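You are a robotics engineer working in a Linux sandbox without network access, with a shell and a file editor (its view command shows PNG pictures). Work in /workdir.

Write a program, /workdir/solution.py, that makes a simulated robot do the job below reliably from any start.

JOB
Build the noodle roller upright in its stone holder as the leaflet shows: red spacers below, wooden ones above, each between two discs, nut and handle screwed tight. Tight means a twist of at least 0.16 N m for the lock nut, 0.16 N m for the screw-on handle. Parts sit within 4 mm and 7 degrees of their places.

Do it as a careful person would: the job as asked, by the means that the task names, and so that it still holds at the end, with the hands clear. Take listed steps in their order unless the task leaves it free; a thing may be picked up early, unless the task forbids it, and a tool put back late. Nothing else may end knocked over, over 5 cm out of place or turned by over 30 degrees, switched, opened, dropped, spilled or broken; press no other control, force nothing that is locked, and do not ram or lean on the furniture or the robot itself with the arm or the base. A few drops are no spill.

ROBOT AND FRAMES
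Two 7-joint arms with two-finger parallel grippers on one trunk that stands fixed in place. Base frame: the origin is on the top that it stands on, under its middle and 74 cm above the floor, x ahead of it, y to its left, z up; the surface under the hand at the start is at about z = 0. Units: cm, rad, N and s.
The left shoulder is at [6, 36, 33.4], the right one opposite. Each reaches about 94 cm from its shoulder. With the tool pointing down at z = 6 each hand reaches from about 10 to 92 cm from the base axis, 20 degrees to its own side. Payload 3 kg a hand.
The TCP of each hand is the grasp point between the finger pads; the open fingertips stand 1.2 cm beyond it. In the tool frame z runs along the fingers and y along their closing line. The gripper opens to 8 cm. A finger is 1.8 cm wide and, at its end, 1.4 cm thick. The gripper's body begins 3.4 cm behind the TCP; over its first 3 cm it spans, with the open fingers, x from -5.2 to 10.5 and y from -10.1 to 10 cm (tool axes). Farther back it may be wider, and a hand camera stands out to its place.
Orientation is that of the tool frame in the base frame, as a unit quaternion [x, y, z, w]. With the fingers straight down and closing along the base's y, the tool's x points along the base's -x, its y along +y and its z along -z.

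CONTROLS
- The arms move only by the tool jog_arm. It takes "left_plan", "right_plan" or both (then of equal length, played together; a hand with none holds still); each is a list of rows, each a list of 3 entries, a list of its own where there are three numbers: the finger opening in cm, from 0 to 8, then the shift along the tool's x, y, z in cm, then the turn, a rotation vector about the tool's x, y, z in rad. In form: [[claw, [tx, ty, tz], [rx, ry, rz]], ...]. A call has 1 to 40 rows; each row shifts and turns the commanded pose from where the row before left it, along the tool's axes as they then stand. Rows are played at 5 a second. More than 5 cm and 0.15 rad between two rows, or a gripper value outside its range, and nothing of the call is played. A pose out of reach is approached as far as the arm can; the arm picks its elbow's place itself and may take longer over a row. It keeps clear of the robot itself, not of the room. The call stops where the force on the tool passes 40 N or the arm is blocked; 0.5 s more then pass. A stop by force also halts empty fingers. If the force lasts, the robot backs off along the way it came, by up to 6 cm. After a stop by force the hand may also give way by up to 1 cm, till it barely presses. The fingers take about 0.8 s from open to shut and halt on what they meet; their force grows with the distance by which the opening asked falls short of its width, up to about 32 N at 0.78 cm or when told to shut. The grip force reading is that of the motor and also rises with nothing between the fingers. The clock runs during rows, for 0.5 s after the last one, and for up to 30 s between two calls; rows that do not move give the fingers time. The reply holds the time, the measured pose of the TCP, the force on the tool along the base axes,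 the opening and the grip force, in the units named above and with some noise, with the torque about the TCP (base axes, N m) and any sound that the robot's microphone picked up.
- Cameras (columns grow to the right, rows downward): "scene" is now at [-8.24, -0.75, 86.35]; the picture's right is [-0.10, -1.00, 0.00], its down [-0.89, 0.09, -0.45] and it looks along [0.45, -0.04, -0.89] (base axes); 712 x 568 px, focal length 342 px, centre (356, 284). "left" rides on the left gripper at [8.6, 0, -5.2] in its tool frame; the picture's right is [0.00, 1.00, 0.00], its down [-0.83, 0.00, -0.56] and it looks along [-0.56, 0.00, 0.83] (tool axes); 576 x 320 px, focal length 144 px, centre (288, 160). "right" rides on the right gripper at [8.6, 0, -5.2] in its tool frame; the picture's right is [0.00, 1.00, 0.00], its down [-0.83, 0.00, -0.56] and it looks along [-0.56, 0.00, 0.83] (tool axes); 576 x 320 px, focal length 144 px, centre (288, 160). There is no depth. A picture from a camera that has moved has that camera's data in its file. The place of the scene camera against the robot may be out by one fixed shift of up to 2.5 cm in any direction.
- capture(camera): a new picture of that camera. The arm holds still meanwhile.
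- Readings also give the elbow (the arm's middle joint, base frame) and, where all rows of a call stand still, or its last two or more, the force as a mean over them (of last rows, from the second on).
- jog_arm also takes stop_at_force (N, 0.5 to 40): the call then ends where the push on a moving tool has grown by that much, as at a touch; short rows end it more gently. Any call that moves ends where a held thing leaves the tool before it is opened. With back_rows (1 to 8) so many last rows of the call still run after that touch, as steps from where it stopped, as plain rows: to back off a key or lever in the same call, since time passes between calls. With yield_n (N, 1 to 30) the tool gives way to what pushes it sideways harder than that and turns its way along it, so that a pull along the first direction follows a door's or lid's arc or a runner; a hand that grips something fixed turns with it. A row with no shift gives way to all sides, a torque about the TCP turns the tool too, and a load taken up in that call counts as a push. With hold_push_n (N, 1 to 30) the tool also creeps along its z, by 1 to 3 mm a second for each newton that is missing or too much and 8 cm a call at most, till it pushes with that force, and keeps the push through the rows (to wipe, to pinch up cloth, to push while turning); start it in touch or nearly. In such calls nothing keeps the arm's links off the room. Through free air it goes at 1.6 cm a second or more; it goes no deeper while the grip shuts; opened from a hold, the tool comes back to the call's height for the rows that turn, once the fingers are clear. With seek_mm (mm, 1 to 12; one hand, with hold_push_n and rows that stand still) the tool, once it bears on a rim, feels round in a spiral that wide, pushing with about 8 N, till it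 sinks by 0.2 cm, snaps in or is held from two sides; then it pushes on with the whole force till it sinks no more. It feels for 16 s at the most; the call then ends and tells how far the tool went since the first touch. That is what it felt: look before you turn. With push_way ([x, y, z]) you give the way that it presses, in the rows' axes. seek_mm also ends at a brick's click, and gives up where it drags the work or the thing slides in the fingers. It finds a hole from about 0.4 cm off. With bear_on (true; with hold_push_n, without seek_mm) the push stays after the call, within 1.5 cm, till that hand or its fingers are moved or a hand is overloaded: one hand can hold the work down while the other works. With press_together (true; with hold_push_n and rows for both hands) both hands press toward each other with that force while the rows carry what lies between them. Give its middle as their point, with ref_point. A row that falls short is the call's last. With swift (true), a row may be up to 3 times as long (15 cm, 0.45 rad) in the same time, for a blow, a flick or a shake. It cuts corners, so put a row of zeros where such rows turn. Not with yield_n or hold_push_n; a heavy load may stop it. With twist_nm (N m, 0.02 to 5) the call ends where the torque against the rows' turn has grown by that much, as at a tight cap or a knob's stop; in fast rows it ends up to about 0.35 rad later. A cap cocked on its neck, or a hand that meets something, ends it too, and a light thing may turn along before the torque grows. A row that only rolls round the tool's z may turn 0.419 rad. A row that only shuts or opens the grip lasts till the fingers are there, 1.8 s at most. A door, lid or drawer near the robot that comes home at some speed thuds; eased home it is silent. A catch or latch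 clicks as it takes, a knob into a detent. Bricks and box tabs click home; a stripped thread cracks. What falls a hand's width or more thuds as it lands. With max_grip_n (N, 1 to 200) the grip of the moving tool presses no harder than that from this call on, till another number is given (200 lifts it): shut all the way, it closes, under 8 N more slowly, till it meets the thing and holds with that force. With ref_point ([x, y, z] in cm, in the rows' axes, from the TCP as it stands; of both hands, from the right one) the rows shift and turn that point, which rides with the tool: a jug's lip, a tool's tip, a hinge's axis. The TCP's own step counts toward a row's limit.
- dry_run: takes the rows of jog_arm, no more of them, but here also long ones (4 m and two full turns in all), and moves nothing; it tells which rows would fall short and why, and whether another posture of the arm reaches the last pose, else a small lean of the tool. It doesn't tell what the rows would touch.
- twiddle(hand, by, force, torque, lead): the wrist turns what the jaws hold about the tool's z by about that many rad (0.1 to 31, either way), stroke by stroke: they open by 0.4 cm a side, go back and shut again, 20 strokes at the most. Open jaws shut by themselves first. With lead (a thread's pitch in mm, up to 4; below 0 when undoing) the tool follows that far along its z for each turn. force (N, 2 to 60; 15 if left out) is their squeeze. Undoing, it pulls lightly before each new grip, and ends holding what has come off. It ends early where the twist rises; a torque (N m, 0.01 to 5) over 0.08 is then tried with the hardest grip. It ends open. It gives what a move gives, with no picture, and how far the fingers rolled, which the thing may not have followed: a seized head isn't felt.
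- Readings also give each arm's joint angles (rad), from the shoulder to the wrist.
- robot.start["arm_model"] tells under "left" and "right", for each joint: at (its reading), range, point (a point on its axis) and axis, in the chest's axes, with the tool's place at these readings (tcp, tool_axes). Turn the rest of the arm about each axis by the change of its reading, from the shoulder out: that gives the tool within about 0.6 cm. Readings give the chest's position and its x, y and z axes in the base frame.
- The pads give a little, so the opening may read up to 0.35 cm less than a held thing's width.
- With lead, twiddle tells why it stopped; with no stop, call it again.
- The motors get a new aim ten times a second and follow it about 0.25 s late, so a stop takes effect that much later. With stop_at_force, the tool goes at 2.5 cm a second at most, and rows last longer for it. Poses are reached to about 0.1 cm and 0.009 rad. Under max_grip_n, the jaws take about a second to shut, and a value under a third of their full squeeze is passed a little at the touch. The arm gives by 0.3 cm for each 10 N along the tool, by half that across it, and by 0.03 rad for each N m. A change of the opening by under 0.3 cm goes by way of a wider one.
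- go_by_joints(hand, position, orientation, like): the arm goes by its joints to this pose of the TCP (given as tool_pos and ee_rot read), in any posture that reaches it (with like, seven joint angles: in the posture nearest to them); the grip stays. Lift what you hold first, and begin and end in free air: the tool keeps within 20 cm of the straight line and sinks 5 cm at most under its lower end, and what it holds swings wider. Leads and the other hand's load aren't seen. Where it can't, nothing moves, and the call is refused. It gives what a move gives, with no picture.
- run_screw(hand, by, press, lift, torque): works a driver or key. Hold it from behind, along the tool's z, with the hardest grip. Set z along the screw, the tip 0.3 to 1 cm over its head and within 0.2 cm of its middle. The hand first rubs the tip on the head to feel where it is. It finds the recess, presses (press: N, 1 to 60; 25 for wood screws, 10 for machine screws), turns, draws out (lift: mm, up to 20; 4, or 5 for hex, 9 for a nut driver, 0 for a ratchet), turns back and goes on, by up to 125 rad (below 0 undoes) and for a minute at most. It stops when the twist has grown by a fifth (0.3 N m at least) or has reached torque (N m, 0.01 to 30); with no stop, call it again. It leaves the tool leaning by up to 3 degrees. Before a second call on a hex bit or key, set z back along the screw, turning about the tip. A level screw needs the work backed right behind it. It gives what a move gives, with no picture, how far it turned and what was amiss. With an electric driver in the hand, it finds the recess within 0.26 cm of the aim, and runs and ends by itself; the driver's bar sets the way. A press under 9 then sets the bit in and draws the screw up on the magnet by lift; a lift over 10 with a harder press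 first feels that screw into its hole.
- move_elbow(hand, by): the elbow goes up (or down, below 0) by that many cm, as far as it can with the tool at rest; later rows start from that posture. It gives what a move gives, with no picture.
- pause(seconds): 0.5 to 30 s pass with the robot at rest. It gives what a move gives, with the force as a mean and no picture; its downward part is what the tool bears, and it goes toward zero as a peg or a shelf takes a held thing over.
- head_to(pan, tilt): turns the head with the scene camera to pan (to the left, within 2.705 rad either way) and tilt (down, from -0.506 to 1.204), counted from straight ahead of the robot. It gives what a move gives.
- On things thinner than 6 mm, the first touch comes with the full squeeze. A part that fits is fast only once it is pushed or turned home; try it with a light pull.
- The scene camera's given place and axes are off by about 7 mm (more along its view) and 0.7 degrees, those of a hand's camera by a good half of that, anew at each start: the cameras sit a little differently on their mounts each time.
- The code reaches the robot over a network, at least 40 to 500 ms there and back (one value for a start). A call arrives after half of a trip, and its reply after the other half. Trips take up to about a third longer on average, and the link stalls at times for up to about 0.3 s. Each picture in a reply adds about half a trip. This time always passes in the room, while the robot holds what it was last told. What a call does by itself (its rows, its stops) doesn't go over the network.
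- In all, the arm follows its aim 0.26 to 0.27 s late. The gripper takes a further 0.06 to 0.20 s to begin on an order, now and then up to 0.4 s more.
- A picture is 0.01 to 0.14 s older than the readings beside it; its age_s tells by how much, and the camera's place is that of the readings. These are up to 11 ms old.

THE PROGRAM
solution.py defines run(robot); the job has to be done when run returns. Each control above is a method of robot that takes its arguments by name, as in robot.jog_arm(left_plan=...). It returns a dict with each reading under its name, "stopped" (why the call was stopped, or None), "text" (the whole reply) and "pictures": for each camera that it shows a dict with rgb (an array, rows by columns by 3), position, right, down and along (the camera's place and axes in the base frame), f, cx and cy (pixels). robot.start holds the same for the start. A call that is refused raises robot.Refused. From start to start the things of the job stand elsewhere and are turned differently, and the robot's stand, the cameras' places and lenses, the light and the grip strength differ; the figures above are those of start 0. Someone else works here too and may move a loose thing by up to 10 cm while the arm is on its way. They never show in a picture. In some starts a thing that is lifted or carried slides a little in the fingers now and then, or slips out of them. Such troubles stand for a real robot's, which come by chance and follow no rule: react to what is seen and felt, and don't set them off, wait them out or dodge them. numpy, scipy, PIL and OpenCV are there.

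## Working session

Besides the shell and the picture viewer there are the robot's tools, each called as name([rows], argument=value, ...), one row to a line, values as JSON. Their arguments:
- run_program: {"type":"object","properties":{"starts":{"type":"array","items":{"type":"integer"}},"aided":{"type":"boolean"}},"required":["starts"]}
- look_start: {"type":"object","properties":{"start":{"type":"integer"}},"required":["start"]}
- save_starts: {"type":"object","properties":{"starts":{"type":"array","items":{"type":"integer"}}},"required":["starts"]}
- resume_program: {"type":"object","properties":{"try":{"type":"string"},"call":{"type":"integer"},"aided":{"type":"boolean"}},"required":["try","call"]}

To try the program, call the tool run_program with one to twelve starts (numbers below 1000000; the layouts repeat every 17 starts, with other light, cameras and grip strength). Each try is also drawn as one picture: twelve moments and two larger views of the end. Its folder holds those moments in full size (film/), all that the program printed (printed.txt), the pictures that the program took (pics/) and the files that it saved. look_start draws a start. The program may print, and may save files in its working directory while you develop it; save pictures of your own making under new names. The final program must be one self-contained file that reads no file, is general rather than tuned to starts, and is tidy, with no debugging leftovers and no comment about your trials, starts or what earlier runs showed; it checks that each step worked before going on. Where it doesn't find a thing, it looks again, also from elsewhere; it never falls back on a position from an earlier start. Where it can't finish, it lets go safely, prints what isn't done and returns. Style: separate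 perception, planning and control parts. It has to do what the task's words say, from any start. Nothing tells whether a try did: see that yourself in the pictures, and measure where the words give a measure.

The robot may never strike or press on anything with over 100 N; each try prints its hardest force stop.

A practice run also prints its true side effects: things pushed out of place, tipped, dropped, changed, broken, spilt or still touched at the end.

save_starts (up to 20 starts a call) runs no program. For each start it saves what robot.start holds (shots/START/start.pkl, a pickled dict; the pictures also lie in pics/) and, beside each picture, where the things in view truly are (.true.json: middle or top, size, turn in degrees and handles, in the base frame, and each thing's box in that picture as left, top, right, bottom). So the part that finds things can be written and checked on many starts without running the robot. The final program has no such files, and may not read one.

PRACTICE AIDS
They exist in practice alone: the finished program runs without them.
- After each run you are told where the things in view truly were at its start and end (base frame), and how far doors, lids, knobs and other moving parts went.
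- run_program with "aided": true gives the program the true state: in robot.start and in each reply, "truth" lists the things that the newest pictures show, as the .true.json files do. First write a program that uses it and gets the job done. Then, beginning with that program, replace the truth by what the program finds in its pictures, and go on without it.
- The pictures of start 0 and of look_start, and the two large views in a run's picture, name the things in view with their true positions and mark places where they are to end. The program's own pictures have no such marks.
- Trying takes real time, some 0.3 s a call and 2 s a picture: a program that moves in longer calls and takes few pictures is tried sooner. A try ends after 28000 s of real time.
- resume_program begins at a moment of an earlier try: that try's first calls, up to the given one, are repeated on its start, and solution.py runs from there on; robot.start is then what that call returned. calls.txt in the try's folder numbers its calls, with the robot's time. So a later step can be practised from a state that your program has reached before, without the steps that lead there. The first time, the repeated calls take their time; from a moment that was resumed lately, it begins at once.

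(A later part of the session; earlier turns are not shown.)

```bash
cd /workdir; cat src/c_plan.py
```

```text
# ======================================================================================
# Planning
# ======================================================================================

# Balls that enclose the links, as (link, x, y, z, radius) from the shoulder with all joints at 0.
LINK_BALLS = np.array(
    [(0, -3, 0, -27, 10.0), (0, 0, 0, -20, 7.0), (1, 0, 0, -12, 6.3), (1, 0, 0, -5, 6.3)]
    + [(1, 0, y, 0, 6.3) for y in (-6.5, 0, 6.5)]
    + [(2, 0, 0, z, 6.3) for z in (8, 15)] + [(3, 1, 0, 22, 6.3)]
    + [(3, 8.25, y, 31.6, 6.3) for y in (-5, 0, 5)]
    + [(4, 3, 0, 38, 6.3), (4, 0, 0, 43, 6.2), (5, 0, 0, 49, 6.0)]
    + [(5, 0, s * y, z, r) for y, z, r in ((3, 55, 5), (7, 62, 4), (7, 70, 5.3)) for s in (-1, 1)]
    + [(6, 0, 0, 70, 5.4), (6, -8.8, 0, 66, 5.0), (6, -8.8, 0, 71, 5.0)]
    + [(7, -8.8, 0, 76, 4.9), (7, -8.8, 6, 77, 3.2)], float)
# Balls that enclose the gripper's body, its box and its camera, as (x, y, z, radius) in tool axes.
BODY_BALLS = np.array(
    [(0, y, -5.4, 2.25) for y in np.linspace(-8.2, 8.2, 9)]
    + [(0, y, -8.8, 2.9) for y in np.linspace(-7.6, 7.6, 5)]
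    + [(-3.5, 0, -6.0, 2.7), (-3.5, 0, -7.5, 2.7), (9.6, 0, -6.6, 2.8), (5.5, 0, -8.4, 1.8)], float)
# The same for one finger, with y counted from its pad.
FINGER_BALLS = np.array([(-0.35, 0.7, 0.5, 0.72), (0.35, 0.7, 0.5, 0.72), (-0.35, 0.75, -0.4, 0.75),
                         (0.35, 0.75, -0.4, 0.75), (0, 1.45, -1.4, 1.1), (0, 1.8, -2.6, 1.2)])
# The room's fixed walls as wedges: the window ahead and the tall panel behind the left shoulder.
WALLS = [(np.array([-EX]), np.array([-73.0])), (np.array([EX, -EY]), np.array([-9.0, -53.0]))]
FOOT_BERTH = 2.8            # the robot stops a hand this far from an arm's foot
FINGERTIP = 1.2             # beyond the TCP
NO_LOAD = np.zeros((0, 4))


def hand_balls(opening, load=NO_LOAD):
    """Balls of the gripper at this opening and of what it holds, in tool axes."""
    finger = FINGER_BALLS + (0, opening / 2, 0, 0)
    return np.vstack([BODY_BALLS, finger, finger * (1, -1, 1, 1), load])


class Kinematics:
    """One arm as a chain of turning joints; every method works on many postures at once."""

    def __init__(self, start, side):
        model = start["arm_model"][side]
        chest, axes = np.array(start["chest position"]), np.array(start["chest axes"]).T
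        self.low, self.high = np.array(model["range"]).T
        self._set_chain(np.array(model["point"]) @ axes.T + chest, unit(np.array(model["axis"]) @ axes.T),
                        axes @ model["tcp"] + chest, axes @ np.array(model["tool_axes"]).T)
        tcp, tool_axes, points, joint_axes, _ = self.forward(-np.array([model["at"]]))
        self._set_chain(points[0], joint_axes[0], tcp[0], tool_axes[0])
        self.shoulder = self.points[0]

    def _set_chain(self, points, axes, tcp, tool_axes):
        self.points, self.axes, self.tcp = points, axes, tcp
        self.tool_axes = Rotation.from_matrix(tool_axes).as_matrix()
        self.cross = np.array([np.cross(np.eye(3), axis) for axis in axes])

    def forward(self, q):
        """TCP, tool axes, joint points, joint axes and each link's motion."""
        R, t = np.tile(np.eye(3), (len(q), 1, 1)), np.zeros((len(q), 3))
        points, axes, links = [], [], [(R, t)]
        for angle, point, axis, K in zip(q.T[:, :, None, None], self.points, self.axes, self.cross):
            points.append(R @ point + t)
            axes.append(R @ axis)
            R = R @ (np.eye(3) + np.sin(angle) * K + (1 - np.cos(angle)) * (K @ K))
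            t = points[-1] - R @ point
            links.append((R, t))
        return R @ self.tcp + t, R @ self.tool_axes, np.stack(points, 1), np.stack(axes, 1), links

    def pose(self, q):
        p, R = self.forward(np.array([q]))[:2]
        return Pose(p[0], R[0])

    def solve(self, p, R, q, steps=36):
        """Postures near the seeds `q` that reach the poses, eased away from the joints' ends."""
        q = np.array(q, float)
        for step in range(steps):
            tcp, tool_axes, points, axes, _ = self.forward(q)
            error = np.hstack([(p - tcp) / 30, turn_vector(R @ tool_axes.transpose(0, 2, 1))])
            Jt = np.concatenate([np.cross(axes, tcp[:, None] - points) / 30, axes], 2)
            J = Jt.transpose(0, 2, 1)
            ease = np.maximum(self.low + 0.45 - q, 0) - np.maximum(q - self.high + 0.45, 0)
            ease = ease[..., None] * (0.6 if step < steps - 6 else 0.0)
            move = (ease + Jt @ np.linalg.solve(J @ Jt + 4e-4 * np.eye(6), error[..., None] - J @ ease))[..., 0]
            move *= np.minimum(1, 0.5 / np.abs(move).max(1, keepdims=True).clip(1e-9))
            q = np.clip(q + move, self.low + 0.02, self.high - 0.02)
        return q, np.linalg.norm(error, axis=1) < 1.5e-3

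    def slack(self, q):
        return np.minimum(q - self.low, self.high - q).min(-1)

    def balls(self, q, hand):
        """Centres (postures, balls, 3) and radii of the links' balls followed by the hand's."""
        tcp, tool_axes, _, _, links = self.forward(q)
        centres = [links[int(link)][0] @ (self.shoulder + (x, y, z)) + links[int(link)][1]
                   for link, x, y, z, _ in LINK_BALLS]
        of_hand = hand[:, :3] @ tool_axes.transpose(0, 2, 1) + tcp[:, None]
        return np.concatenate([np.stack(centres, 1), of_hand], 1), np.r_[LINK_BALLS[:, 4], hand[:, 3]]


def ball_gap(centres, radii, other_centres, other_radii):
    """Smallest gap between two sets of balls, for each posture."""
    squared = ((centres ** 2).sum(-1)[..., None] + (other_centres ** 2).sum(-1)[..., None, :]
               - 2 * centres @ np.swapaxes(other_centres, -1, -2))
    return (np.sqrt(squared.clip(0)) - radii[:, None] - other_radii).min((-1, -2))


@dataclass
class Room:
    """What a hand must keep off: rods (end, end, radius), drums (centre, radius, top) and wedges."""
    rods: list = field(default_factory=list)
    drums: list = field(default_factory=list)
    wedges: list = field(default_factory=list)

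    def distance(self, points):
        """Distance to the nearest thing, the table left out."""
        gap = rod_distance(points, self.rods)
        for measures in self.drums:
            gap = np.minimum(gap, drum_distance(points, *measures))
        for normals, offsets in self.wedges + WALLS:
            gap = np.minimum(gap, (points @ normals.T - offsets).max(-1))
        return gap

    def hand_gap(self, poses, hand):
        """Clearance of the hand alone in each pose; only the fingertips may come near the table."""
        centres = np.array([pose.to_base(hand[:, :3]) for pose in poses])
        above = (centres[..., 2] - hand[:, 3])[:, :len(BODY_BALLS)]
        gap = np.minimum(self.distance(centres), trunk_distance(centres, FOOT_BERTH)) - hand[:, 3]
        return np.minimum(gap.min(1), above.min(1))


def room_of(layout, skip=None, roller=True):
    """The room as the layout has it, if wished without one loose thing or without the roller in its holder.
    While nothing is known, all below the leaflet's ridge is kept off."""
    if layout.holder is None:
        return Room(wedges=[(np.array([UP, -EX]), np.array([LEAFLET_HEIGHT + 1, -35.0]))])
    room = Room(drums=[(layout.holder.centre, HOLDER.radius, HOLDER.length)] * roller, wedges=[layout.leaflet])
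    for thing in layout.others(skip) + layout.pegs:
        if thing.upright:
            room.drums.append((thing.centre, thing.kind.radius, thing.ring(thing.kind.length / 2, thing.kind.radius)[:, 2].max()))
        else:
            room.rods += thing.rods()
    if roller and layout.tip is not None:
        room.drums += [(layout.tip, DISC.radius, min(layout.stack_top(), SEATS[NUT])),
                       (layout.tip, NUT.radius, max(layout.stack_top(), TIP_HEIGHT))]
    return room


@dataclass
class Move:
    """A pose to travel to, the poses that are then reached by jogging, and what speaks against them."""
    entry: Pose
    way: list = field(default_factory=list)
    cost: float = 0.0
    thing: Thing = None       # for a grasp, what it takes
    offset: float = 0.0       # and how far along it

    @property
    def goal(self):
        return self.way[-1] if self.way else self.entry


class Planner:
    """Postures and joint paths of one arm that keep clear of the room and of the robot itself."""
    LINK_MARGIN, BATCH = 1.0, 300

    def __init__(self, kinematics, room, hand, other_arm, random):
        self.kin, self.room, self.hand, self.other_arm, self.random = kinematics, room, hand, other_arm, random

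    def gaps(self, q, links_only=False):
        """Clearance of each posture from the room and from the robot."""
        centres, radii = self.kin.balls(q, self.hand)
        link = np.r_[LINK_BALLS[:, 0], np.full(len(self.hand), 8)]
        moving = link >= 2
        padded = (radii + self.LINK_MARGIN * (link < 8))[moving]
        from_room = np.minimum(self.room.distance(centres[:, moving]), centres[:, moving, 2]) - padded
        from_post = (post_distance(centres[:, moving]) - radii[moving]).min(1) + 1.0
        pairs = ((link >= 6, link <= 2, -1.0), (link == 5, link <= 1, -0.5), (link == 8, link == 5, 4.0))
        from_robot = np.min([ball_gap(centres[:, a], radii[a], centres[:, b], radii[b]) + more for a, b, more in pairs]
                            + [ball_gap(centres[:, moving], radii[moving], *self.other_arm), from_post], 0)
        return from_room[:, (link[moving] < 8) | (not links_only)].min(1), from_robot

    def postures(self, poses, near, tries=24):
        """Postures that reach the poses with the elbow up, and for each the number of its pose."""
        seeds = self.random.uniform(self.kin.low, self.kin.high, (len(poses), tries, 7))
        p = np.repeat([pose.p for pose in poses], tries, 0)
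        R = np.repeat([pose.R for pose in poses], tries, 0)
        bearing = np.arctan2(*(p - self.kin.shoulder).T[1::-1]).reshape(-1, tries) * self.kin.axes[0, 2]
        seeds[..., 0] = bearing + self.random.normal(0, 0.6, bearing.shape)
        seeds[..., 1:4] = self.random.normal((0.3, 0, 2.3), (0.4, 0.6, 0.4), bearing.shape + (3,))
        seeds[:, 0] = near
        q, reached = self.kin.solve(p, R, seeds.reshape(-1, 7))
        reached &= self.kin.forward(q)[2][:, 3, 2] > self.kin.shoulder[2] - 2
        return q[reached], np.repeat(np.arange(len(poses)), tries)[reached]

    def ranked(self, moves, now, wrist=None):
        """(move, posture at its entry), the best of each batch first; `wrist` is a wished angle of the last joint."""
        moves = sorted(moves, key=lambda move: move.cost + self.random.uniform(0, 1.5))
        for first in range(0, min(len(moves), 4 * self.BATCH), self.BATCH):
            yield from self._ranked(moves[first:first + self.BATCH], now, wrist)[:8]

    def _ranked(self, moves, now, wrist):
        q, k = self.postures([move.entry for move in moves], now, int(np.clip(1500 / len(moves), 8, 40)))
        if not len(q):
            return []
        from_room, from_robot = self.gaps(q)
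        ends, reached, links, slack = q, np.ones(len(q), bool), from_room, self.kin.slack(q)
        for stage in range(len(moves[0].way)):
            goals, before = [moves[i].way[stage] for i in k], ends
            ends, there = self.kin.solve(np.array([goal.p for goal in goals]), np.array([goal.R for goal in goals]), ends, 12)
            reached &= there & (np.abs(ends - before).max(1) < 0.8)
            links, from_robot = np.minimum((links, from_robot), self.gaps(ends, links_only=True))
            slack = np.minimum(slack, self.kin.slack(ends))
        elbow_in = (1 - self.kin.forward(q)[2][:, 3, 1] / self.kin.shoulder[1]).clip(0)
        merit = (np.minimum(from_room, links + 2).clip(None, 4) / 4 + from_robot.clip(None, 7) / 4
                 + 4 * slack.clip(None, 0.4) - 0.12 * np.linalg.norm(q - now, axis=1) - 1.5 * elbow_in
                 - [moves[i].cost for i in k])
        if wrist is not None:
            merit -= np.abs(q[:, 6] - wrist)
        usable = reached & (from_room > 0.8) & (links > -0.5) & (from_robot > 1.5) & (slack > 0.06)
        order = [i for i in np.argsort(-merit) if usable[i]]
        fresh = [i for n, i in enumerate(order[:80])
                 if not any(k[j] == k[i] and np.abs(q[j] - q[i]).max() < 0.6 for j in order[:n])]
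        return [(moves[k[i]], q[i]) for i in fresh]

    def _line(self, a, b):
        return np.linspace(a, b, int(np.abs(b - a).max() / 0.045) + 2)

    def _spare(self, q, ends, berth):
        """Clearance beyond what a path needs: `berth` in the open, less near its two ends."""
        from_room, from_robot = self.gaps(q)
        away = np.linalg.norm(self.kin.forward(q)[0][:, None] - ends[0], axis=-1)
        need = np.minimum(berth, (ends[1] - 0.3 + 0.3 * (away - 3).clip(0)).min(1))
        return np.minimum(from_room - need, from_robot - min(2.5, ends[2].min() - 0.4))

    def _free(self, a, b, ends, berth):
        line = self._line(a, b)
        return all(self._spare(part, ends, berth).min() >= 0 for part in (line[2::5], line) if len(part))

    def _vias(self, a, b, ends, berth, count=110):
        """Clear postures scattered round the way from a to b, the shortest detours first."""
        share = self.random.choice([0.0, 0.25, 0.5, 0.75, 1.0], count)[:, None]
        seeds = a + share * (b - a) + self.random.normal(0, 0.12, (count, 7))
        p, R = self.kin.forward(seeds)[:2]
        lifted, _ = self.kin.solve(p + self.random.normal((0, 0, 10), (6, 6, 8), (count, 3)), R, seeds, 8)
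        scattered = np.clip(seeds + self.random.normal(0, 0.4, (count, 7)), self.kin.low + 0.1, self.kin.high - 0.1)
        vias = np.vstack([lifted, scattered])
        vias = vias[(self._spare(vias, ends, berth) > 0.5) & (self.kin.slack(vias) > 0.08)]
        return vias[np.argsort(np.linalg.norm(vias - a, axis=1) + np.linalg.norm(vias - b, axis=1))]

    def path(self, a, b, berth):
        """Postures after `a`, ending with `b`, joined by clear straight lines; None if none is found."""
        ends = (self.kin.forward(np.array([a, b]))[0], *self.gaps(np.array([a, b])))
        if self._free(a, b, ends, berth):
            return self._hops(a, b)
        from_a, to_b = [], []
        for via in self._vias(a, b, ends, berth)[:70]:
            first, second = self._free(a, via, ends, berth), self._free(via, b, ends, berth)
            if first and second:
                return self._hops(a, via) + self._hops(via, b)
            pairs = [(via, other) for other in to_b[:4] if first] + [(other, via) for other in from_a[:4] if second]
            for one, two in pairs:
                if self._free(one, two, ends, berth):
                    return self._hops(a, one) + self._hops(one, two) + self._hops(two, b)
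            from_a += [via] * first
            to_b += [via] * second
        return None

    def _hops(self, a, b):
        """Cuts a joint line into pieces whose TCP stays as near to straight as go_by_joints asks."""
        tcp = self.kin.forward(self._line(a, b))[0]
        chord = tcp[-1] - tcp[0]
        along = np.clip((tcp - tcp[0]) @ chord / max(chord @ chord, 1e-6), 0, 1)
        bow = np.linalg.norm(tcp - tcp[0] - along[:, None] * chord, axis=1).max()
        if bow < 15 and tcp[:, 2].min() > min(tcp[0, 2], tcp[-1, 2]) - 3.5:
            return [b]
        return self._hops(a, (a + b) / 2) + self._hops((a + b) / 2, b)


YAWS = np.arange(24) * np.pi / 12
LEANS = np.arange(-4, 5) * 0.16
HOVER = 7.0
LOOK_HEIGHT = 3.0                         # of a held part's foot over the tip
DIP, LET_GO, WAY_OUT = 0.21, 0.6, 5.5     # of a hand that sets a part down on the stack
CAMERA, GAZE = np.array([8.6, 0, -5.2]), unit([-0.47, 0, 0.88])     # in tool axes
BALANCED = (-1.5, -2.6, 0.0, 1.0)         # places along the spindle at which it does not swing in the fingers
ANYWHERE = (4.0, 6.5, 9.0, 0.0, -3.6)
OPENINGS = {DISC: 6.8, SPINDLE: 3.5}
RESTS = {"left": ((42, 36, 33), -1.92), "right": ((42, -46, 33), 1.75)}


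def opening_for(kind):
    return OPENINGS.get(kind, 4.8)


def load_of(held):
    """Balls round a held thing, in tool axes."""
    if held.kind is DISC:
        return np.array([(*point, 0.6) for point in (held.centre, *held.ring(0, 2.0, 10))])
    return np.array([(*point, radius) for start, end, radius in held.rods()
                     for point in np.linspace(start, end, int(np.linalg.norm(end - start) / 1.5) + 2)])


def rest_moves(side):
    """Poses out of the other arm's way from which the camera overlooks the table."""
    place, yaw = RESTS[side]
    poses = [(Pose(place + rise * UP, pointing_down(yaw + swing)), 4 * abs(swing) + 0.1 * rise)
             for swing in (0, -0.3, 0.3) for rise in (0, 5, 12)]
    return [Move(pose, cost=cost) for pose, cost in poses]


def view_moves(target, yaw, distance, room, lean=0.0):
    """Poses from which the camera sees a point from about that far, looking toward about `yaw`."""
    moves = []
    for swing in (0, -0.4, 0.4):
        R = pointing_down(yaw + swing, lean)
        for farther in (0, 4, 10, 22):
            for shift in (0 * EX, -5 * EX, 5 * EX, 6 * EY, -6 * EY):
                pose = Pose(target + shift - R @ (CAMERA + (distance + farther) * GAZE), R)
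                moves.append(Move(pose, cost=abs(swing) + 0.1 * farther + 0.12 * np.linalg.norm(shift)))
    gaps = room.hand_gap([move.goal for move in moves], hand_balls(8.0))
    return [move for move, gap in zip(moves, gaps) if gap > 4.5]


def grips(thing, offsets):
    """The ways to grip a loose thing from above, as (tool axes, offset along the thing, cost).
    A hand that takes a lying part leans toward its upper end, so that it still points down when the part stands."""
    yaw, offset = np.arctan2(-thing.axis[1], -thing.axis[0]), {DISC: 0.5, HANDLE: 2.0}.get(thing.kind, 0.0)
    if thing.kind is SPINDLE:
        return [(pointing_down(yaw, lean), offset, 3 * abs(lean) + 0.2 * rank)
                for rank, offset in enumerate(offsets) for lean in LEANS[2:-2]]
    if not thing.upright:
        yaws = [yaw] if thing.kind is HANDLE else [yaw, yaw + np.pi]
        return [(pointing_down(angle, lean), offset, 3 * abs(lean - 0.4)) for angle in yaws for lean in LEANS[5:]]
    if thing.axis[2] == 1:
        yaws = [(angle, 0.0) for angle in YAWS]
    else:       # askew: the fingers have to meet its level diameter
        yaws = [(yaw + flip + swing, 8 * abs(swing)) for flip in (0, np.pi) for swing in (0, -0.15, 0.15, -0.3, 0.3)]
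    return [(pointing_down(angle, lean), offset, cost + 5 * abs(lean)) for angle, cost in yaws for lean in LEANS]


def grasp_pose(thing, R, offset):
    """The pose for one of these grips, with the fingertips just clear of the table or the discs' board."""
    leaning = 0.5 * abs(R[2, 0])
    point = thing.centre + offset * thing.axis + (leaning if thing.upright else 0.2) * UP
    return Pose(np.r_[point[:2], max(point[2], FINGERTIP + 0.18 + leaning)], R)


def seat_gap(layout, spindle, pose):
    """How far a hand that takes the spindle in this pose will be from the holder when it is in."""
    floor = np.r_[layout.holder.centre[:2], BORE_FLOOR]
    seated = upright_moves(spindle.carried(pose.inverse()), floor, 0.0, 0.0)[0].goal
    return Room(drums=[(floor, HOLDER.radius, HOLDER.length)]).hand_gap([seated], hand_balls(1.0))[0]


def grasp_moves(layout, kind, offsets=BALANCED):
    """Ways to take one of the loose parts of a kind; the spindle at one of the `offsets`."""
    moves, hand, whole_room = [], hand_balls(opening_for(kind)), room_of(layout)
    for thing in (thing for thing in layout.loose if thing.kind is kind):
        options, room = grips(thing, offsets), room_of(layout, thing)
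        poses = [grasp_pose(thing, R, offset) for R, offset, _ in options]
        gaps = np.min([room.hand_gap([pose.moved(rise * UP) for pose in poses], hand) for rise in (0, 2, 4)], 0)
        if kind is SPINDLE and offsets is BALANCED:
            gaps = np.minimum(gaps, [seat_gap(layout, thing, pose) for pose in poses]) - 0.6
        for rise, least, extra in ((HOVER, 3.0, 0.0), (2 * HOVER, 1.5, 0.6), (HOVER, 0.5, 2.0)):
            aloft = whole_room.hand_gap([pose.moved(rise * UP) for pose in poses], hand)
            moves += [Move(pose.moved(rise * UP), [pose], cost + extra + 3 * max(1.2 - gap, 0), thing, offset)
                      for pose, (_, offset, cost), gap, above in zip(poses, options, gaps, aloft)
                      if gap > -0.1 and above > least]
    return moves


def pulling_moves(layout):
    """Ways to draw the lying spindle over the table to where there is room to lift it."""
    spindle = next(thing for thing in layout.loose if thing.kind is SPINDLE)
    room, places = room_of(layout, spindle), []
    balls, shares = load_of(spindle), np.linspace(0, 1, 7)
    for shift in (length * heading(yaw) for length in (3, 6, 9, 13) for yaw in YAWS[::2]):
        swept = balls[:, :3] + shares[:, None, None] * shift
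        gaps = (np.minimum(room.distance(swept), trunk_distance(swept, 1.0)) - balls[:, 3]).min(1)
        there = replace(layout, loose=layout.others(spindle) + [spindle.at(spindle.centre + shift)])
        if gaps.min() > min(gaps[0] - 0.1, 2.0) and swept[-1, :, 0].min() > 8:
            costs = [move.cost for move in grasp_moves(there, SPINDLE)]
            places += [(np.mean(sorted(costs)[:4]) + 0.08 * np.linalg.norm(shift), shift)] if costs else []
    moves = [replace(move, way=[move.goal, move.goal.moved(shift)], cost=move.cost + cost)
             for cost, shift in sorted(places, key=lambda place: place[0])[:6]
             for move in grasp_moves(layout, SPINDLE, ANYWHERE)]
    hand = hand_balls(opening_for(SPINDLE))
    return [move for move in moves if room.hand_gap(
        [move.way[0].moved(share * (move.goal.p - move.way[0].p)) for share in shares[1:]], hand).min() > 0.5]


def upright_axes(held):
    """Tool axes, all round, with which a held thing stands upright."""
    R = pointing_down(0.0)
    return [turn(yaw * UP) @ turn_onto(R @ held.axis, UP) @ R for yaw in YAWS]


def upright_moves(held, foot, rise, sink):
    """Poses that hold a thing upright with its foot `rise` above a point, to be lowered to `sink` below it."""
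    poses = [Pose(foot - R @ held.foot, R) for R in upright_axes(held)]
    return [Move(pose.moved((rise + more) * UP), [pose.moved(-sink * UP)], 0.3 * more)
            for pose in poses for more in (0, 3)]


def looking_shift(held):
    """The least shift, in tool axes, of a hand over the tip that lets its camera see past the held part."""
    way, balls = np.cross(EY, held.axis), np.vstack([BODY_BALLS[:-2], load_of(held)])

    def hidden(shift):
        marks = [held.foot - shift * way - depth * held.axis for depth in (LOOK_HEIGHT, LOOK_HEIGHT + 3)]
        return (rod_distance(balls[:, :3], [(CAMERA, mark, 1.0) for mark in marks]) < balls[:, 3]).any()

    return min(np.arange(-18, 18.1, 0.5), key=lambda shift: (hidden(shift), abs(shift))) * way


def threading_moves(held, tip, depth):
    """Ways to look at the tip past a held part and then to bring the part down over it by `depth`."""
    aside = looking_shift(held)
    return [Move(move.entry.moved(move.entry.R @ aside), [move.entry, move.goal], move.cost)
            for move in upright_moves(held, tip, LOOK_HEIGHT + 0.2, depth)]


def setting_moves(layout, held, start):
    """Ways to put a held part down, as it stood or lay, on a free spot of the table near `start`."""
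    spots = np.mgrid[18:48:3.0, -15:36:3.0, 0:1].reshape(3, -1).T
    spots = spots[rod_distance(spots, [rod for peg in layout.pegs for rod in peg.rods()]) > 10]
    spots = spots[np.argsort(-np.minimum(room_of(layout).distance(spots), trunk_distance(spots, 4.0)))[:30]]
    axes = upright_axes(held) if held.upright else [pointing_down(yaw) for yaw in YAWS]
    height = held.kind.length / 2 if held.upright else held.kind.radius
    poses = [Pose(spot + height * UP - R @ held.centre, R) for spot in spots for R in axes[::2]]
    moves = [Move(pose.moved(HOVER * UP), [pose], 0.03 * np.linalg.norm(pose.p - start)) for pose in poses]
    return clear_moves(moves, room_of(layout), hand_balls(8.0, load_of(held)), 1.0)


def offering_moves(held):
    """Poses in which the left hand holds out a part, its axis level, to the right hand."""
    moves = []
    for bearing in -np.pi / 2 + np.array([0, -0.3, 0.3]):
        R = pointing_sideways(bearing, 0.0) @ turn(np.pi / 4 * UP)
        R = turn_onto(R @ held.axis, -R[:, 2]) @ R
        moves += [Move(Pose((x, 0, 46) - R @ held.centre, R), cost=abs(bearing + np.pi / 2)) for x in (38, 46)]
    return moves


def accepting_moves(part, giver):
    """Poses from which a hand goes straight on to take a part by its far end, across the giver's fingers."""
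    across = unit(np.cross(giver.R[:, 1], part.axis))
    axes = [np.array([np.cross(side * across, part.axis), side * across, part.axis]).T for side in (1, -1)]
    return [Move(Pose(part.centre - 1.5 * HOVER * part.axis, R)) for R in axes]


def pinch_of(held):
    """The middle of the stretch along which the pads press on a held part, in tool axes."""
    line = held.centre + np.linspace(-0.5, 0.5, 11)[:, None] * held.kind.length * held.axis
    on_pads = line[np.abs(line[:, 2] - 0.15) < FINGERTIP - 0.15]
    return on_pads.mean(0) if len(on_pads) else held.centre


def swing_poses(pose, centre, stages):
    """Poses that swing a hand round the part it holds on the spindle until it lies nearly level."""
    angle = np.pi / 2 - DIP - np.arctan2(pose.R[2, 0], -pose.R[2, 2])
    return [pose.turned(share * angle * pose.R[:, 1], centre) for share in np.linspace(0, 1, stages + 1)[1:]]


def lowering_moves(layout, held, moves):
    """Adds to the moves that put a part over the tip the swing, the way down to its seat and the way out."""
    longer = []
    for move in moves:
        centre = move.goal.to_base(held.centre)
        swing = swing_poses(move.goal, centre, 5)
        drop = centre[2] - layout.stack_top() - held.kind.length / 2 - LET_GO
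        down = [swing[-1].moved(-share * drop * UP) for share in (0.33, 0.67, 1.0)]
        out = down[-1].moved(-WAY_OUT * unit(down[-1].R[:, 2] * (1, 1, 0)) + 0.5 * WAY_OUT * UP)
        longer.append(Move(move.entry, move.way + swing + down + [out], move.cost))
    around, hand = room_of(layout, roller=False), hand_balls(opening_for(held.kind))
    gaps = [around.hand_gap(move.way[-5:], hand).min() for move in longer]
    return [Move(move.entry, move.way, move.cost + max(3 - gap, 0)) for move, gap in zip(longer, gaps) if gap > 0.3]


def clear_moves(moves, room, hand, least):
    """The moves at whose goals the hand keeps off the room, the tight ones made dearer."""
    gaps = room.hand_gap([move.goal for move in moves], hand)
    return [Move(move.entry, move.way, move.cost + max(least + 2.5 - gap, 0))
            for move, gap in zip(moves, gaps) if gap > least]


def steadying_moves(layout):
    """Ways to take the standing spindle's grip between the holder and the first disc."""
    moves = []
    for bearing in np.radians(np.arange(-10, 141, 10)):
        R = pointing_sideways(bearing, np.radians(15))
        pose = Pose(np.r_[layout.tip[:2], 7.1] - 0.85 * R[:, 2], R)
        moves += [Move(pose.moved(-back * heading(bearing)), [pose], 0.8 * abs(bearing - 1.5) + 0.1 * back) for back in (6, 9)]
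    return clear_moves(moves, room_of(layout, roller=False), hand_balls(5.0), -0.5)
```

```bash
cd /workdir; cat src/d_act.py; cat src/z_dev.py; cat tmp/cl.py; cat tmp/lib.py tmp/rp.py
```

```text
# ======================================================================================
# Control
# ======================================================================================

STILL, MOST_ROWS = [0.0, 0.0, 0.0], 40
LIGHT_GRIP, FULL_GRIP = 8.0, 200.0


class Setback(Exception):
    """A step has gone wrong and may be tried again."""


class Rig:
    """The robot, its latest readings and its two arms."""

    def __init__(self, robot):
        self.robot, self.readings = robot, robot.start
        self.left, self.right = self.arms = [Arm(self, side) for side in SIDES]

    def call(self, control, **arguments):
        self.readings = getattr(self.robot, control)(**arguments)
        return self.readings["stopped"]

    def look(self, camera, mount):
        shot = self.robot.capture(camera=camera)["pictures"][camera]
        balls = [arm.balls(hand_balls(arm.width)) for arm in self.arms]
        return Picture(shot, mount, [np.concatenate(part) for part in zip(*balls)])


class Arm:
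    """One arm. `aim` is the pose last commanded; `held` is the thing in its fingers, in tool axes."""

    def __init__(self, rig, side):
        self.rig, self.side, self.kin = rig, side, Kinematics(rig.robot.start, side)
        self.aim, self.claw, self.held, self.mount = self.pose, 8.0, None, np.zeros(6)
        self.random = np.random.default_rng(0)

    def read(self, name):
        return np.array(self.rig.readings[f"{self.side}_{name}"], float)

    @property
    def pose(self):
        return Pose(self.read("tool_pos"), Rotation.from_quat(self.read("ee_rot")).as_matrix())

    @property
    def joints(self):
        return self.read("joint angles")

    @property
    def width(self):
        return float(self.read("grip_width"))

    @property
    def other(self):
        return self.rig.right if self is self.rig.left else self.rig.left

    def hand(self):
        return hand_balls(self.width, load_of(self.held) if self.held else NO_LOAD)

    def balls(self, hand):
        centres, radii = self.kin.balls(self.joints[None], hand)
        return centres[0], radii

    def look(self):
        return self.rig.look(self.side, self.mount)

    def jog(self, rows, **options):
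        """Plays rows; tells whether the call was stopped or fell short."""
        stopped = self.rig.call("jog_arm", **{f"{self.side}_plan": rows}, **options)
        for _, shift, spin in rows:
            self.aim = Pose(self.aim.to_base(shift), self.aim.R @ turn(spin))
        return self.cut_short(stopped)

    def cut_short(self, stopped):
        """Takes stock after a move; tells whether it ended before its aim."""
        short = bool(stopped) or self.pose.apart(self.aim) > 0.9
        if short:
            self.aim = self.pose
        self.check_hold()
        return short

    def check_hold(self):
        if self.held and abs(self.width - 2 * self.held.kind.radius + 0.12) > 0.3 + 0.12 * self.held.kind.radius:
            kind, self.held = self.held.kind, None
            raise Setback(f"the {kind.name} is not in the fingers")

    def rows_through(self, poses, step, rate):
        """Rows from the aim through the poses, none longer than `step` or turning more than `rate`."""
        rows = []
        for start, goal in zip([self.aim, *poses], poses):
            shift, spin = goal.p - start.p, turn_vector(start.R.T @ goal.R)
            count = int(max(1, np.ceil(np.linalg.norm(shift) / step), np.ceil(np.linalg.norm(spin) / rate)))
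            rows += [[self.claw, (shift @ start.R @ turn(spin * k / count) / count).tolist(), (spin / count).tolist()]
                     for k in range(count)]
        return rows

    def follow(self, poses, step=3.0, rate=0.14, **options):
        """Jogs through the poses; tells whether it was stopped."""
        rows = self.rows_through(poses, step, rate) + [[self.claw, STILL, STILL]]
        return any(self.jog(rows[k:k + MOST_ROWS], **options) for k in range(0, len(rows), MOST_ROWS))

    def can_follow(self, poses):
        reply = self.rig.robot.dry_run(**{f"{self.side}_plan": self.rows_through(poses, 50.0, 1.0)})
        return "fall short" not in reply["text"]

    def line(self, goal, step=3.0, **options):
        return self.follow([goal], step, **options)

    def shift(self, vector, step=3.0, **options):
        return self.line(self.aim.moved(vector), step, **options)

    def feel(self, vector, force=5.0):
        """Goes slowly and stops at a touch; tells whether there was one."""
        return self.shift(vector, 0.45, stop_at_force=force)

    def settle(self, point, target, tolerance=0.06):
        """Nudges the tool until a point of it, in tool axes, is at the target."""
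        for _ in range(3):
            error = target - self.pose.to_base(point)
            if np.linalg.norm(error) < tolerance:
                return
            if self.shift(error):
                raise Setback("the hand was stopped")

    def grip(self, opening, rows=2, force=FULL_GRIP):
        self.claw = opening
        self.jog([[opening, STILL, STILL]] * rows, max_grip_n=force)

    def release(self, opening):
        self.held = None
        self.grip(opening, 3)

    def roll(self, angle, advance=0.0, rate=0.3, still=0, **options):
        """Turns about the tool's z while going along it; tells whether the call was cut short."""
        count = int(np.ceil(abs(angle) / rate))
        rows = [[self.claw, [0.0, 0.0, advance / count], [0.0, 0.0, angle / count]]] * count
        return self.jog(rows + [[self.claw, STILL, STILL]] * still, **options)

    def hop(self, posture, pose):
        """Goes along a planned joint line; tells whether it got there. Close to things, where
        go_by_joints refuses, it goes in halves and jogs along the short pieces."""
        try:
            stopped = self.rig.call("go_by_joints", hand=self.side, position=pose.p.tolist(), like=posture.tolist(),
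                                    orientation=Rotation.from_matrix(pose.R).as_quat().tolist())
        except self.rig.robot.Refused:
            line = np.linspace(self.joints, posture, 5)
            if np.abs(posture - line[0]).max() > 0.8:
                return self.hop(line[2], self.kin.pose(line[2])) and self.hop(posture, pose)
            return not self.follow([self.kin.pose(q) for q in line[1:-1]] + [pose])
        self.aim = pose
        if self.cut_short(stopped):
            raise Setback(f"the {self.side} arm was stopped on its way")
        return True

    def travel(self, moves, room, wrist=None):
        """Goes to the entry of the best move that can be reached, and returns that move; else None."""
        planner = Planner(self.kin, room, self.hand(), self.other.balls(self.other.hand()), self.random)
        for move, posture in planner.ranked(moves, self.joints, wrist):
            if self.pose.apart(move.entry) > 0.3 or np.abs(posture - self.joints).max() > 0.5:
                path = planner.path(self.joints, posture, 5.0) or planner.path(self.joints, posture, 2.5)
                if not path or not all(self.hop(q, move.entry if q is path[-1] else self.kin.pose(q)) for q in path):
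                    continue
            if not move.way or self.can_follow(move.way):
                return move
        return None

    def reach(self, moves, room, purpose, wrist=None):
        move = self.travel(moves, room, wrist)
        if move is None:
            raise Setback(f"the {self.side} arm finds no way to {purpose}")
        return move




# ---------------- development only ----------------
import pickle, time, traceback, builtins, os
np.set_printoptions(suppress=True,linewidth=220,precision=2)
LOG=open('log.txt','w'); DEV=dict(n=0,t=0,truth=[],looks=[],job=None)
def log(*a): builtins.print(f"[{DEV['n']} {DEV['t']}]",*a,file=LOG,flush=True)
def print(*a): log('PRINT',*a); builtins.print(f"[{DEV['n']} {DEV['t']}]",*[str(x)[:900 if 'Trace' in str(x) or 'File' in str(x) else 130] for x in a])
NAMES={DISC:'fluted disc',RED:'short spacer',WOOD:'long spacer',NUT:'lock nut',HANDLE:'screw-on handle',HOLDER:'stone holder',SPINDLE:'roller spindle'}
def tru(t):
    c=[x for x in DEV['truth'] if x['name']==NAMES.get(t.kind)]
    if not c: return ''
    x=min(c,key=lambda x:np.linalg.norm(np.array(x['centre'])-t.centre)); return f"true{x['centre']} tilt {x['tilt']} err{t.centre-x['centre']}"
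def ts(t): return 'None' if t is None else f"{t.kind.name} {t.centre} {'' if abs(t.axis[2]-1)<1e-6 else t.axis}"
REAL={}
class Proxy:
    def __init__(s,r): s.r=r; s.start={**(pickle.load(open(RESUME,'rb'))['start'] if RESUME else {}),**r.start}; s.Refused=r.Refused
    def __getattr__(s,name):
        def f(**kw):
            DEV['n']+=1
            t0=time.time()
            try: r=getattr(s.r,name)(**kw)
            except s.Refused as e:
                REAL['refused']=REAL.get('refused',np.zeros(2))+(1,time.time()-t0)
                log('REFUSED',name,kw.get('hand'),np.array(kw.get('position',0)),str(e)[:150]); raise
            DEV['t']=r.get('t',DEV['t']); REAL[name]=REAL.get(name,np.zeros(2))+(1,time.time()-t0)
            if name=='dry_run':
                log('DRY',r['text'][:300].replace('\n',' | ')); return r
            if name=='capture':
                DEV['truth']=r.get('truth',[]); return r
            side=kw.get('hand') or ('left' if 'left_plan' in kw else 'right')
            extra=[l[:170] for l in r['text'].split('\n') if not l.startswith(('t:','stops so','left_','right_','chest','head','left joints','right joints'))]
            log(' ',side[0],name[:3],len(kw.get(side+'_plan',[])) or '',{k:v for k,v in kw.items() if k in('stop_at_force','twist_nm')} or '',r[side+'_tool_pos'],'F',r[side+'_wrist_force'],'T',r[side+'_wrist_torque'],'w',r[side+'_grip_width'],'q',np.array(r[side+'_joint angles']),'g',r[side+'_grasp_force'],extra or '')
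            return r
        return f
def wrap(owner,name,after):
    g=owner[name] if isinstance(owner,dict) else getattr(owner,name)
    def f(*a,**k):
        t=time.process_time(); r=g(*a,**k); after(r,time.process_time()-t,*a,**k); return r
    owner.__setitem__(name,f) if isinstance(owner,dict) else setattr(owner,name,f)
G=globals()
def _look(r,dt,arm):
    r.n=DEV['n']; DEV['looks'].append(dict(n=DEV['n'],side=arm.side,mount=arm.mount.copy(),pose=(arm.pose.p,arm.pose.R),balls=[np.concatenate(p) for p in zip(*[a.balls(hand_balls(a.width)) for a in arm.rig.arms])],truth=DEV['truth'],held=arm.held and (arm.held.kind.name,arm.held.centre.copy(),arm.held.axis.copy()),tip=DEV['job'].layout.tip))
    log('LOOK',arm.side)
wrap(Arm,'look',_look)
def _survey(r,dt,L,overview,pics):
    high,low=pics[:2],pics[2:]
    log(f'SURVEY {r} {dt:.1f}s pics {len(high)}+{len(low)} missing',{k.name:v for k,v in L.missing().items()},ts(L.holder),L.leaflet and L.leaflet[1])
    if low:
        for t in L.loose: log('      ',ts(t),tru(t))
        if L.tip is None: pickle.dump(dict(leaflet=L.leaflet,holder=L.holder.centre,loose=[(t.kind.name,t.centre,t.axis) for t in L.loose]),open('layout.pkl','wb'))
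wrap(Layout,'survey',_survey)
wrap(G,'calibrate',lambda r,dt,*a: log(f'CALIB {dt:.1f}s',[(a.mount[:3],np.degrees(a.mount[3:])) for a in DEV['job'].rig.arms]))
wrap(G,'find_near',lambda r,dt,t,*a: log('NEAR',ts(r),'moved',r and r.centre-t.centre,tru(r or t)))
def _tip(r,dt,L,P,d):
    tip=L.tip
    c=[x for x in DEV['truth'] if x['name']=='roller spindle']
    log('TIP',r,'moved',None if r is None else r-tip,c and (c[0]['centre'],c[0]['tilt'],c[0]['yaw']))
wrap(G,'find_tip',_tip)
wrap(G,'find_held',lambda r,dt,h,pose,P: log('HELD',ts(h),'->',r and r.centre-h.centre,tru(h.carried(pose))))
wrap(Layout,'shows_on_top',lambda r,dt,L,P,k: log('ONTOP',k.name,r))
wrap(Layout,'disturbed',lambda r,dt,L,P: r and log('DISTURBED'))
wrap(Arm,'travel',lambda r,dt,arm,moves,*a,**k: log(f'TRAVEL {arm.side} {dt:.1f}s of {len(moves)} cost',r and round(r.cost,2),'q',arm.joints))
wrap(Job,'sight_spindle',lambda r,dt,J,arm: log('SPINDLE in hand',ts(arm.held),tru(arm.held.carried(arm.pose)),ts(J.layout.holder),tru(J.layout.holder)))
KINDS={k.name:k for k in (DISC,RED,WOOD,NUT,HANDLE,SPINDLE,HOLDER)}
def plain(t): return t and (t.kind.name,t.centre,t.axis)
def unplain(t): return t and Thing(KINDS[t[0]],np.array(t[1]),np.array(t[2]))
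def save(s,name):
    L=s.layout
    pickle.dump(dict(step=name,start={k:v for k,v in s.rig.robot.start.items() if k in('arm_model','chest position','chest axes')},leaflet=L.leaflet,holder=plain(L.holder),loose=[plain(t) for t in L.loose],tip=L.tip,mounted=[k.name for k in L.mounted],pegs=[t.centre for t in L.pegs],
        mounts=[a.mount for a in s.rig.arms],claws=[a.claw for a in s.rig.arms],steadying=bool(s.steadying)),open(f"state{DEV['n']}.pkl",'wb'))
_init=Job.__init__
def init(s,robot):
    _init(s,robot); DEV['job']=s; DEV['skip']=None
    if RESUME:
        S=pickle.load(open(RESUME,'rb')); L=s.layout; DEV['skip']=S['step']; DEV['n']=int(RESUME.split('state')[1][:-4])
        L.leaflet,L.holder,L.loose,L.tip,L.mounted=S['leaflet'],unplain(S['holder']),[unplain(t) for t in S['loose']],S['tip'],[KINDS[k] for k in S['mounted']]
        for a,m,c in zip(s.rig.arms,S['mounts'],S['claws']): a.mount[:]=m; a.claw=c
        s.steadying=S['steadying']; L.pegs=[Thing(PEG,c) for c in S.get('pegs',[])]
Job.__init__=init
_attempt=Job.attempt
def attempt(s,name,step):
    if DEV['skip'] not in(None,name): return True
    DEV['skip']=None; save(s,name)
    log('STEP',name); r=_attempt(s,name,step); pickle.dump(DEV['looks'],open('looks.pkl','wb'))
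    if STOP_AFTER and STOP_AFTER in name: save(s,[n for n,_ in s.steps()][[n for n,_ in s.steps()].index(name)+1]); raise KeyboardInterrupt
    return r
Job.attempt=attempt
FAULTS={0:{(DISC,2):'lift',(RED,2):'tilt',(NUT,1):'flip'},7:{(DISC,3):'table',(WOOD,1):'tilt',(HANDLE,1):'tilt'},12:{(SPINDLE,1):'lift',(RED,1):'lift',(NUT,1):'lift'},
 15:{(DISC,1):'tip',(WOOD,2):'lift',(HANDLE,1):'lift'},16:{(RED,1):'tip',(DISC,6):'table',(NUT,1):'table'},2:{(WOOD,3):'tilt',(DISC,7):'lift',(NUT,1):'flip'},
 3:{(RED,3):'tilt',(DISC,5):'lift',(HANDLE,1):'tilt'},13:{(DISC,4):'lift',(WOOD,1):'table',(NUT,1):'tip'}}
if os.path.exists('/workdir/tmp/faults.py'): exec(open('/workdir/tmp/faults.py').read())
COUNT=Counter()
def which(robot):
    d=[np.linalg.norm(np.array(pickle.load(open(f'/workdir/shots/{s}/start.pkl','rb'))['right_tool_pos'])-robot.start['right_tool_pos']) for s in range(17)]
    return int(np.argmin(d)) if min(d)<.3 else None
def let_fall(arm):
    log('FAULT drop',arm.pose.p); held,arm.held=arm.held,None; arm.grip(arm.width+1.2,3); arm.shift(2*UP); arm.held=held; arm.grip(0.0)
    raise Setback('test drop')
_lift=Job.lift
def lift(s,arm,move):
    _lift(s,arm,move); kind=arm.held.kind; COUNT[kind]+=1
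    mode=DEV['mode']=FAULTS.get(DEV['start'],{}).get((kind,COUNT[kind]))
    if mode=='lift': arm.shift(-3*UP+.9*arm.aim.R[:,0]); let_fall(arm)
    if mode in('table','tilt'):
        mv=setting_moves(s.layout,arm.held,np.array([30,10 if arm.side=='left' else -10,0]))
        if mode=='tilt':
            mv=[Move(m.entry,[m.entry.turned(1.0*m.entry.R[:,1],m.entry.p).moved(-3.5*UP)],m.cost) for m in mv]; mv=clear_moves(mv,s.room,arm.hand(),.3)
        m=arm.reach(mv,s.room,'test')
        if mode=='tilt': arm.line(m.goal)
        let_fall(arm)
    if mode=='flip': log('FAULT flip'); s.turn_over(); raise Setback('test flip')
    return arm
Job.lift=lift
_sight=Job.sight_load
def sight_load(s,arm,missed):
    _sight(s,arm,missed)
    if DEV.get('mode')=='tip': DEV['mode']=None; arm.settle(arm.held.foot,s.layout.tip+UP+.25*EY); let_fall(arm)
Job.sight_load=sight_load
_run=run
def run(robot):
    t=time.time(); DEV['start']=None if RESUME else which(robot); log('START',DEV['start'])
    try: _run(Proxy(robot))
    except KeyboardInterrupt: pass
    except Exception: print(traceback.format_exc()[-900:]); pickle.dump(DEV['looks'],open('looks.pkl','wb'))
    log('REAL',round(time.time()-t),'cpu',round(time.process_time()),REAL)
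import sys,re
run=sys.argv[1]; a=int(sys.argv[2]); b=int(sys.argv[3]); keep=sys.argv[4] if len(sys.argv)>4 else ''
for l in open(f'/workdir/runs/{run}/log.txt'):
    m=re.match(r'\[(\d+) ([\d.]+)\] (.*)',l)
    if not m or not a<=int(m[1])<=b: continue
    t=m[3]
    if t.startswith(('      ','LOOK')): continue
    t=re.sub(r"\{'stop_at_force': ([\d.]+)\}",r'sf',t); t=re.sub(r"\{'twist_nm': ([\d.]+)\}",r'tw',t)
    t=re.sub(r'\[["\']stopped in row (\d+) \(\w+ hand\): (the force on the tool changed|.{0,50}).*',lambda m:f'STOP{m[1]} '+('' if 'changed' in m[2] else m[2]),t)
    t=t.replace(', ',' ').replace('  ',' ')
    if 'T' not in keep: t=re.sub(r' T \[[^\]]*\]','',t)
    if 'q' not in keep: t=re.sub(r' q \[[^\]]*\] g \S+','',t)
    print(m[1],t.strip()[:170])
import sys,os,time; sys.path.insert(0,'/workdir/tmp')
from data import *
for f in ('a_head','b_see','c_plan'): exec(compile(open(f'/workdir/src/{f}.py').read(),f,'exec'))
np.set_printoptions(suppress=True,linewidth=200,precision=2)
CAM=Pose(np.array([8.6,0,-5.2]),np.array([[0,1,0],[-.83,0,-.56],[-.56,0,.83]]).T)
CAM.R=Rotation.from_matrix(CAM.R).as_matrix()
def tool_of(c):
    R=np.array([c['right'],c['down'],c['along']]).T@CAM.R.T
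    return Pose(c['position']-R@CAM.p,R)
def mk(c,mount,opening=8):
    T=tool_of(c); b=hand_balls(opening)
    P=Picture(c,mount,(T.to_base(b[:,:3]),b[:,3])); P.file=c['file']; P.tool=T; P.raw=c['rgb']; return P
KN={'fluted disc':DISC,'short spacer':RED,'long spacer':WOOD,'lock nut':NUT,'screw-on handle':HANDLE,'stone holder':HOLDER}
ZC={DISC:2.2,RED:.625,WOOD:1.25,NUT:.55,HANDLE:4,HOLDER:2.5}
def things(s):
    return [Thing(KN[k],np.array([c[0],c[1],ZC[KN[k]]])) for k,L in truth(s).items() if k in KN for c in L]
def tile(P,thing,sg=None,half=None,size=200):
    px,n,rim=outline(P,thing); c=P.project(thing.centre)
    sh=0 if sg is None else sg.pixel-c
    half=half or max(np.abs(px-c).max()*1.4,10); k=size/2/half
    M=np.array([[k,0,size/2-k*c[0]],[0,k,size/2-k*c[1]]])
    im=cv2.warpAffine(np.ascontiguousarray(P.raw[...,::-1]),M,(size,size),flags=cv2.INTER_CUBIC)
    im=np.clip(im*1.3,0,255).astype('u1')
    for p in px+sh: cv2.circle(im,tuple((M@np.r_[p,1]).round().astype(int).tolist()),1,(255,0,255),-1) if 0 else im.__setitem__(tuple(np.clip((M@np.r_[p,1]).round().astype(int),0,size-1)[::-1]),(255,0,255))
    cv2.putText(im,os.path.basename(P.file)[:-4]+('' if sg is None else f' {sg.support:.2f}'),(2,12),0,.4,(0,255,255))
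    return im
def mont(ims,cols,out='/workdir/tmp/a.png'):
    ims=list(ims)
    while len(ims)%cols: ims.append(np.zeros_like(ims[0]))
    cv2.imwrite(out,np.vstack([np.hstack(ims[k:k+cols]) for k in range(0,len(ims),cols)]))
KINDS={k.name:k for k in (DISC,RED,WOOD,NUT,HANDLE,SPINDLE,HOLDER)}
def looks(run,pick=lambda l:True):
    L=pickle.load(open(f'/workdir/runs/{run}/looks.pkl','rb')); last={l['side']:l['mount'] for l in L}
    fs=sorted(f for f in glob.glob(f'/workdir/runs/{run}/pics/*.png') if not os.path.basename(f).startswith('000') and 'scene' not in os.path.basename(f)); out=[]
    fs.sort(key=lambda f:int(os.path.basename(f).split('_')[0]))
    for l,f in zip(L,fs):
        l['pose']=Pose(*l['pose']); l['held']=l['held'] and Thing(KINDS[l['held'][0]],*l['held'][1:])
        if not pick(l): continue
        assert l['side'] in f,(f,l['side'])
        c=load(f); P=Picture(c,last[l['side']],l['balls']); P.file=f; P.raw=c['rgb']; P.l=l; P.run=run; out.append(P)
    return out
def true(P,name): return [x for x in P.l['truth'] if x['name']==name]
from pl import *
import re,itertools
def state(run,n):
    S=pickle.load(open(f'/workdir/runs/{run}/state{n}.pkl','rb')); un=lambda t: t and Thing(KINDS[t[0]],np.array(t[1]),np.array(t[2]))
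    L=Layout(S['leaflet'],un(S['holder']),[un(t) for t in S['loose']],S['tip'],[KINDS[k] for k in S['mounted']])
    if int(run[:3])<23: L.leaflet=pickle.load(open(f"/workdir/tmp/leaf{int(run.split('start')[1])%17}.pkl",'rb'))
    if 'pegs' in S: L.pegs=[Thing(PEG,c) for c in S['pegs']]
    elif n>0:
        L.pegs=[Thing(PEG,np.r_[c[:2],1.2]) for k,c,a in pickle.load(open(f'/workdir/runs/{run}/layout.pkl','rb'))['loose'] if k=='disc']
    K={d:Kinematics(S['start'],d) for d in SIDES}; Q={}
    for l in open(f'/workdir/runs/{run}/log.txt'):
        m=re.match(r'\[(\d+) .*?\]\s+([lr]) (go_|jog).* q \[([^\]]*)\]',l)
        if m and int(m[1])<=n: Q['left' if m[2]=='l' else 'right']=np.array(m[4].split(),float)
    return L,K,Q
rng=np.random.default_rng(1)
def planner(L,K,Q,d,w):
    o=SIDES[d=='left']; c,r=K[o].balls(Q[o][None],hand_balls(8.))
    return Planner(K[d],room_of(L),hand_balls(w),(c[0],r),rng)
def report(L,K,Q,kind,moves=None):
    moves=grasp_moves(L,kind) if moves is None else moves
    print(kind.name,[t.centre for t in L.loose if t.kind is kind],'tip',L.tip,'leaflet',L.leaflet[1],'moves',len(moves),sorted(round(m.cost,1) for m in moves)[:8])
    for d in SIDES:
        P=planner(L,K,Q,d,opening_for(kind)); t=time.time(); R=list(itertools.islice(P.ranked(moves,Q[d]),8))
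        ok=[bool(P.path(Q[d],q,5.) or P.path(Q[d],q,2.5)) for m,q in R[:12]]
        print('  ',d,'ranked',len(R),'paths',np.array(ok,int),round(time.time()-t,1))
        for m,q in R[:3]: print('      ',round(m.cost,1),'lean',round(m.goal.R[2,0],2),'rise',round(m.entry.p[2]-m.goal.p[2]),np.ravel(P.gaps(q[None])),q)
if __name__=='__main__':
    for run,step,kind in (('020_start6','screwing the lock',NUT),('020_start10','part 12',WOOD),('020_start11','part 12',WOOD),('020_start5','part 13',DISC)):
        n=[int(l[1:].split()[0]) for l in open(f'/workdir/runs/{run}/log.txt') if 'STEP '+step in l][0]
        print(run,n); report(*state(run,n),kind)
```

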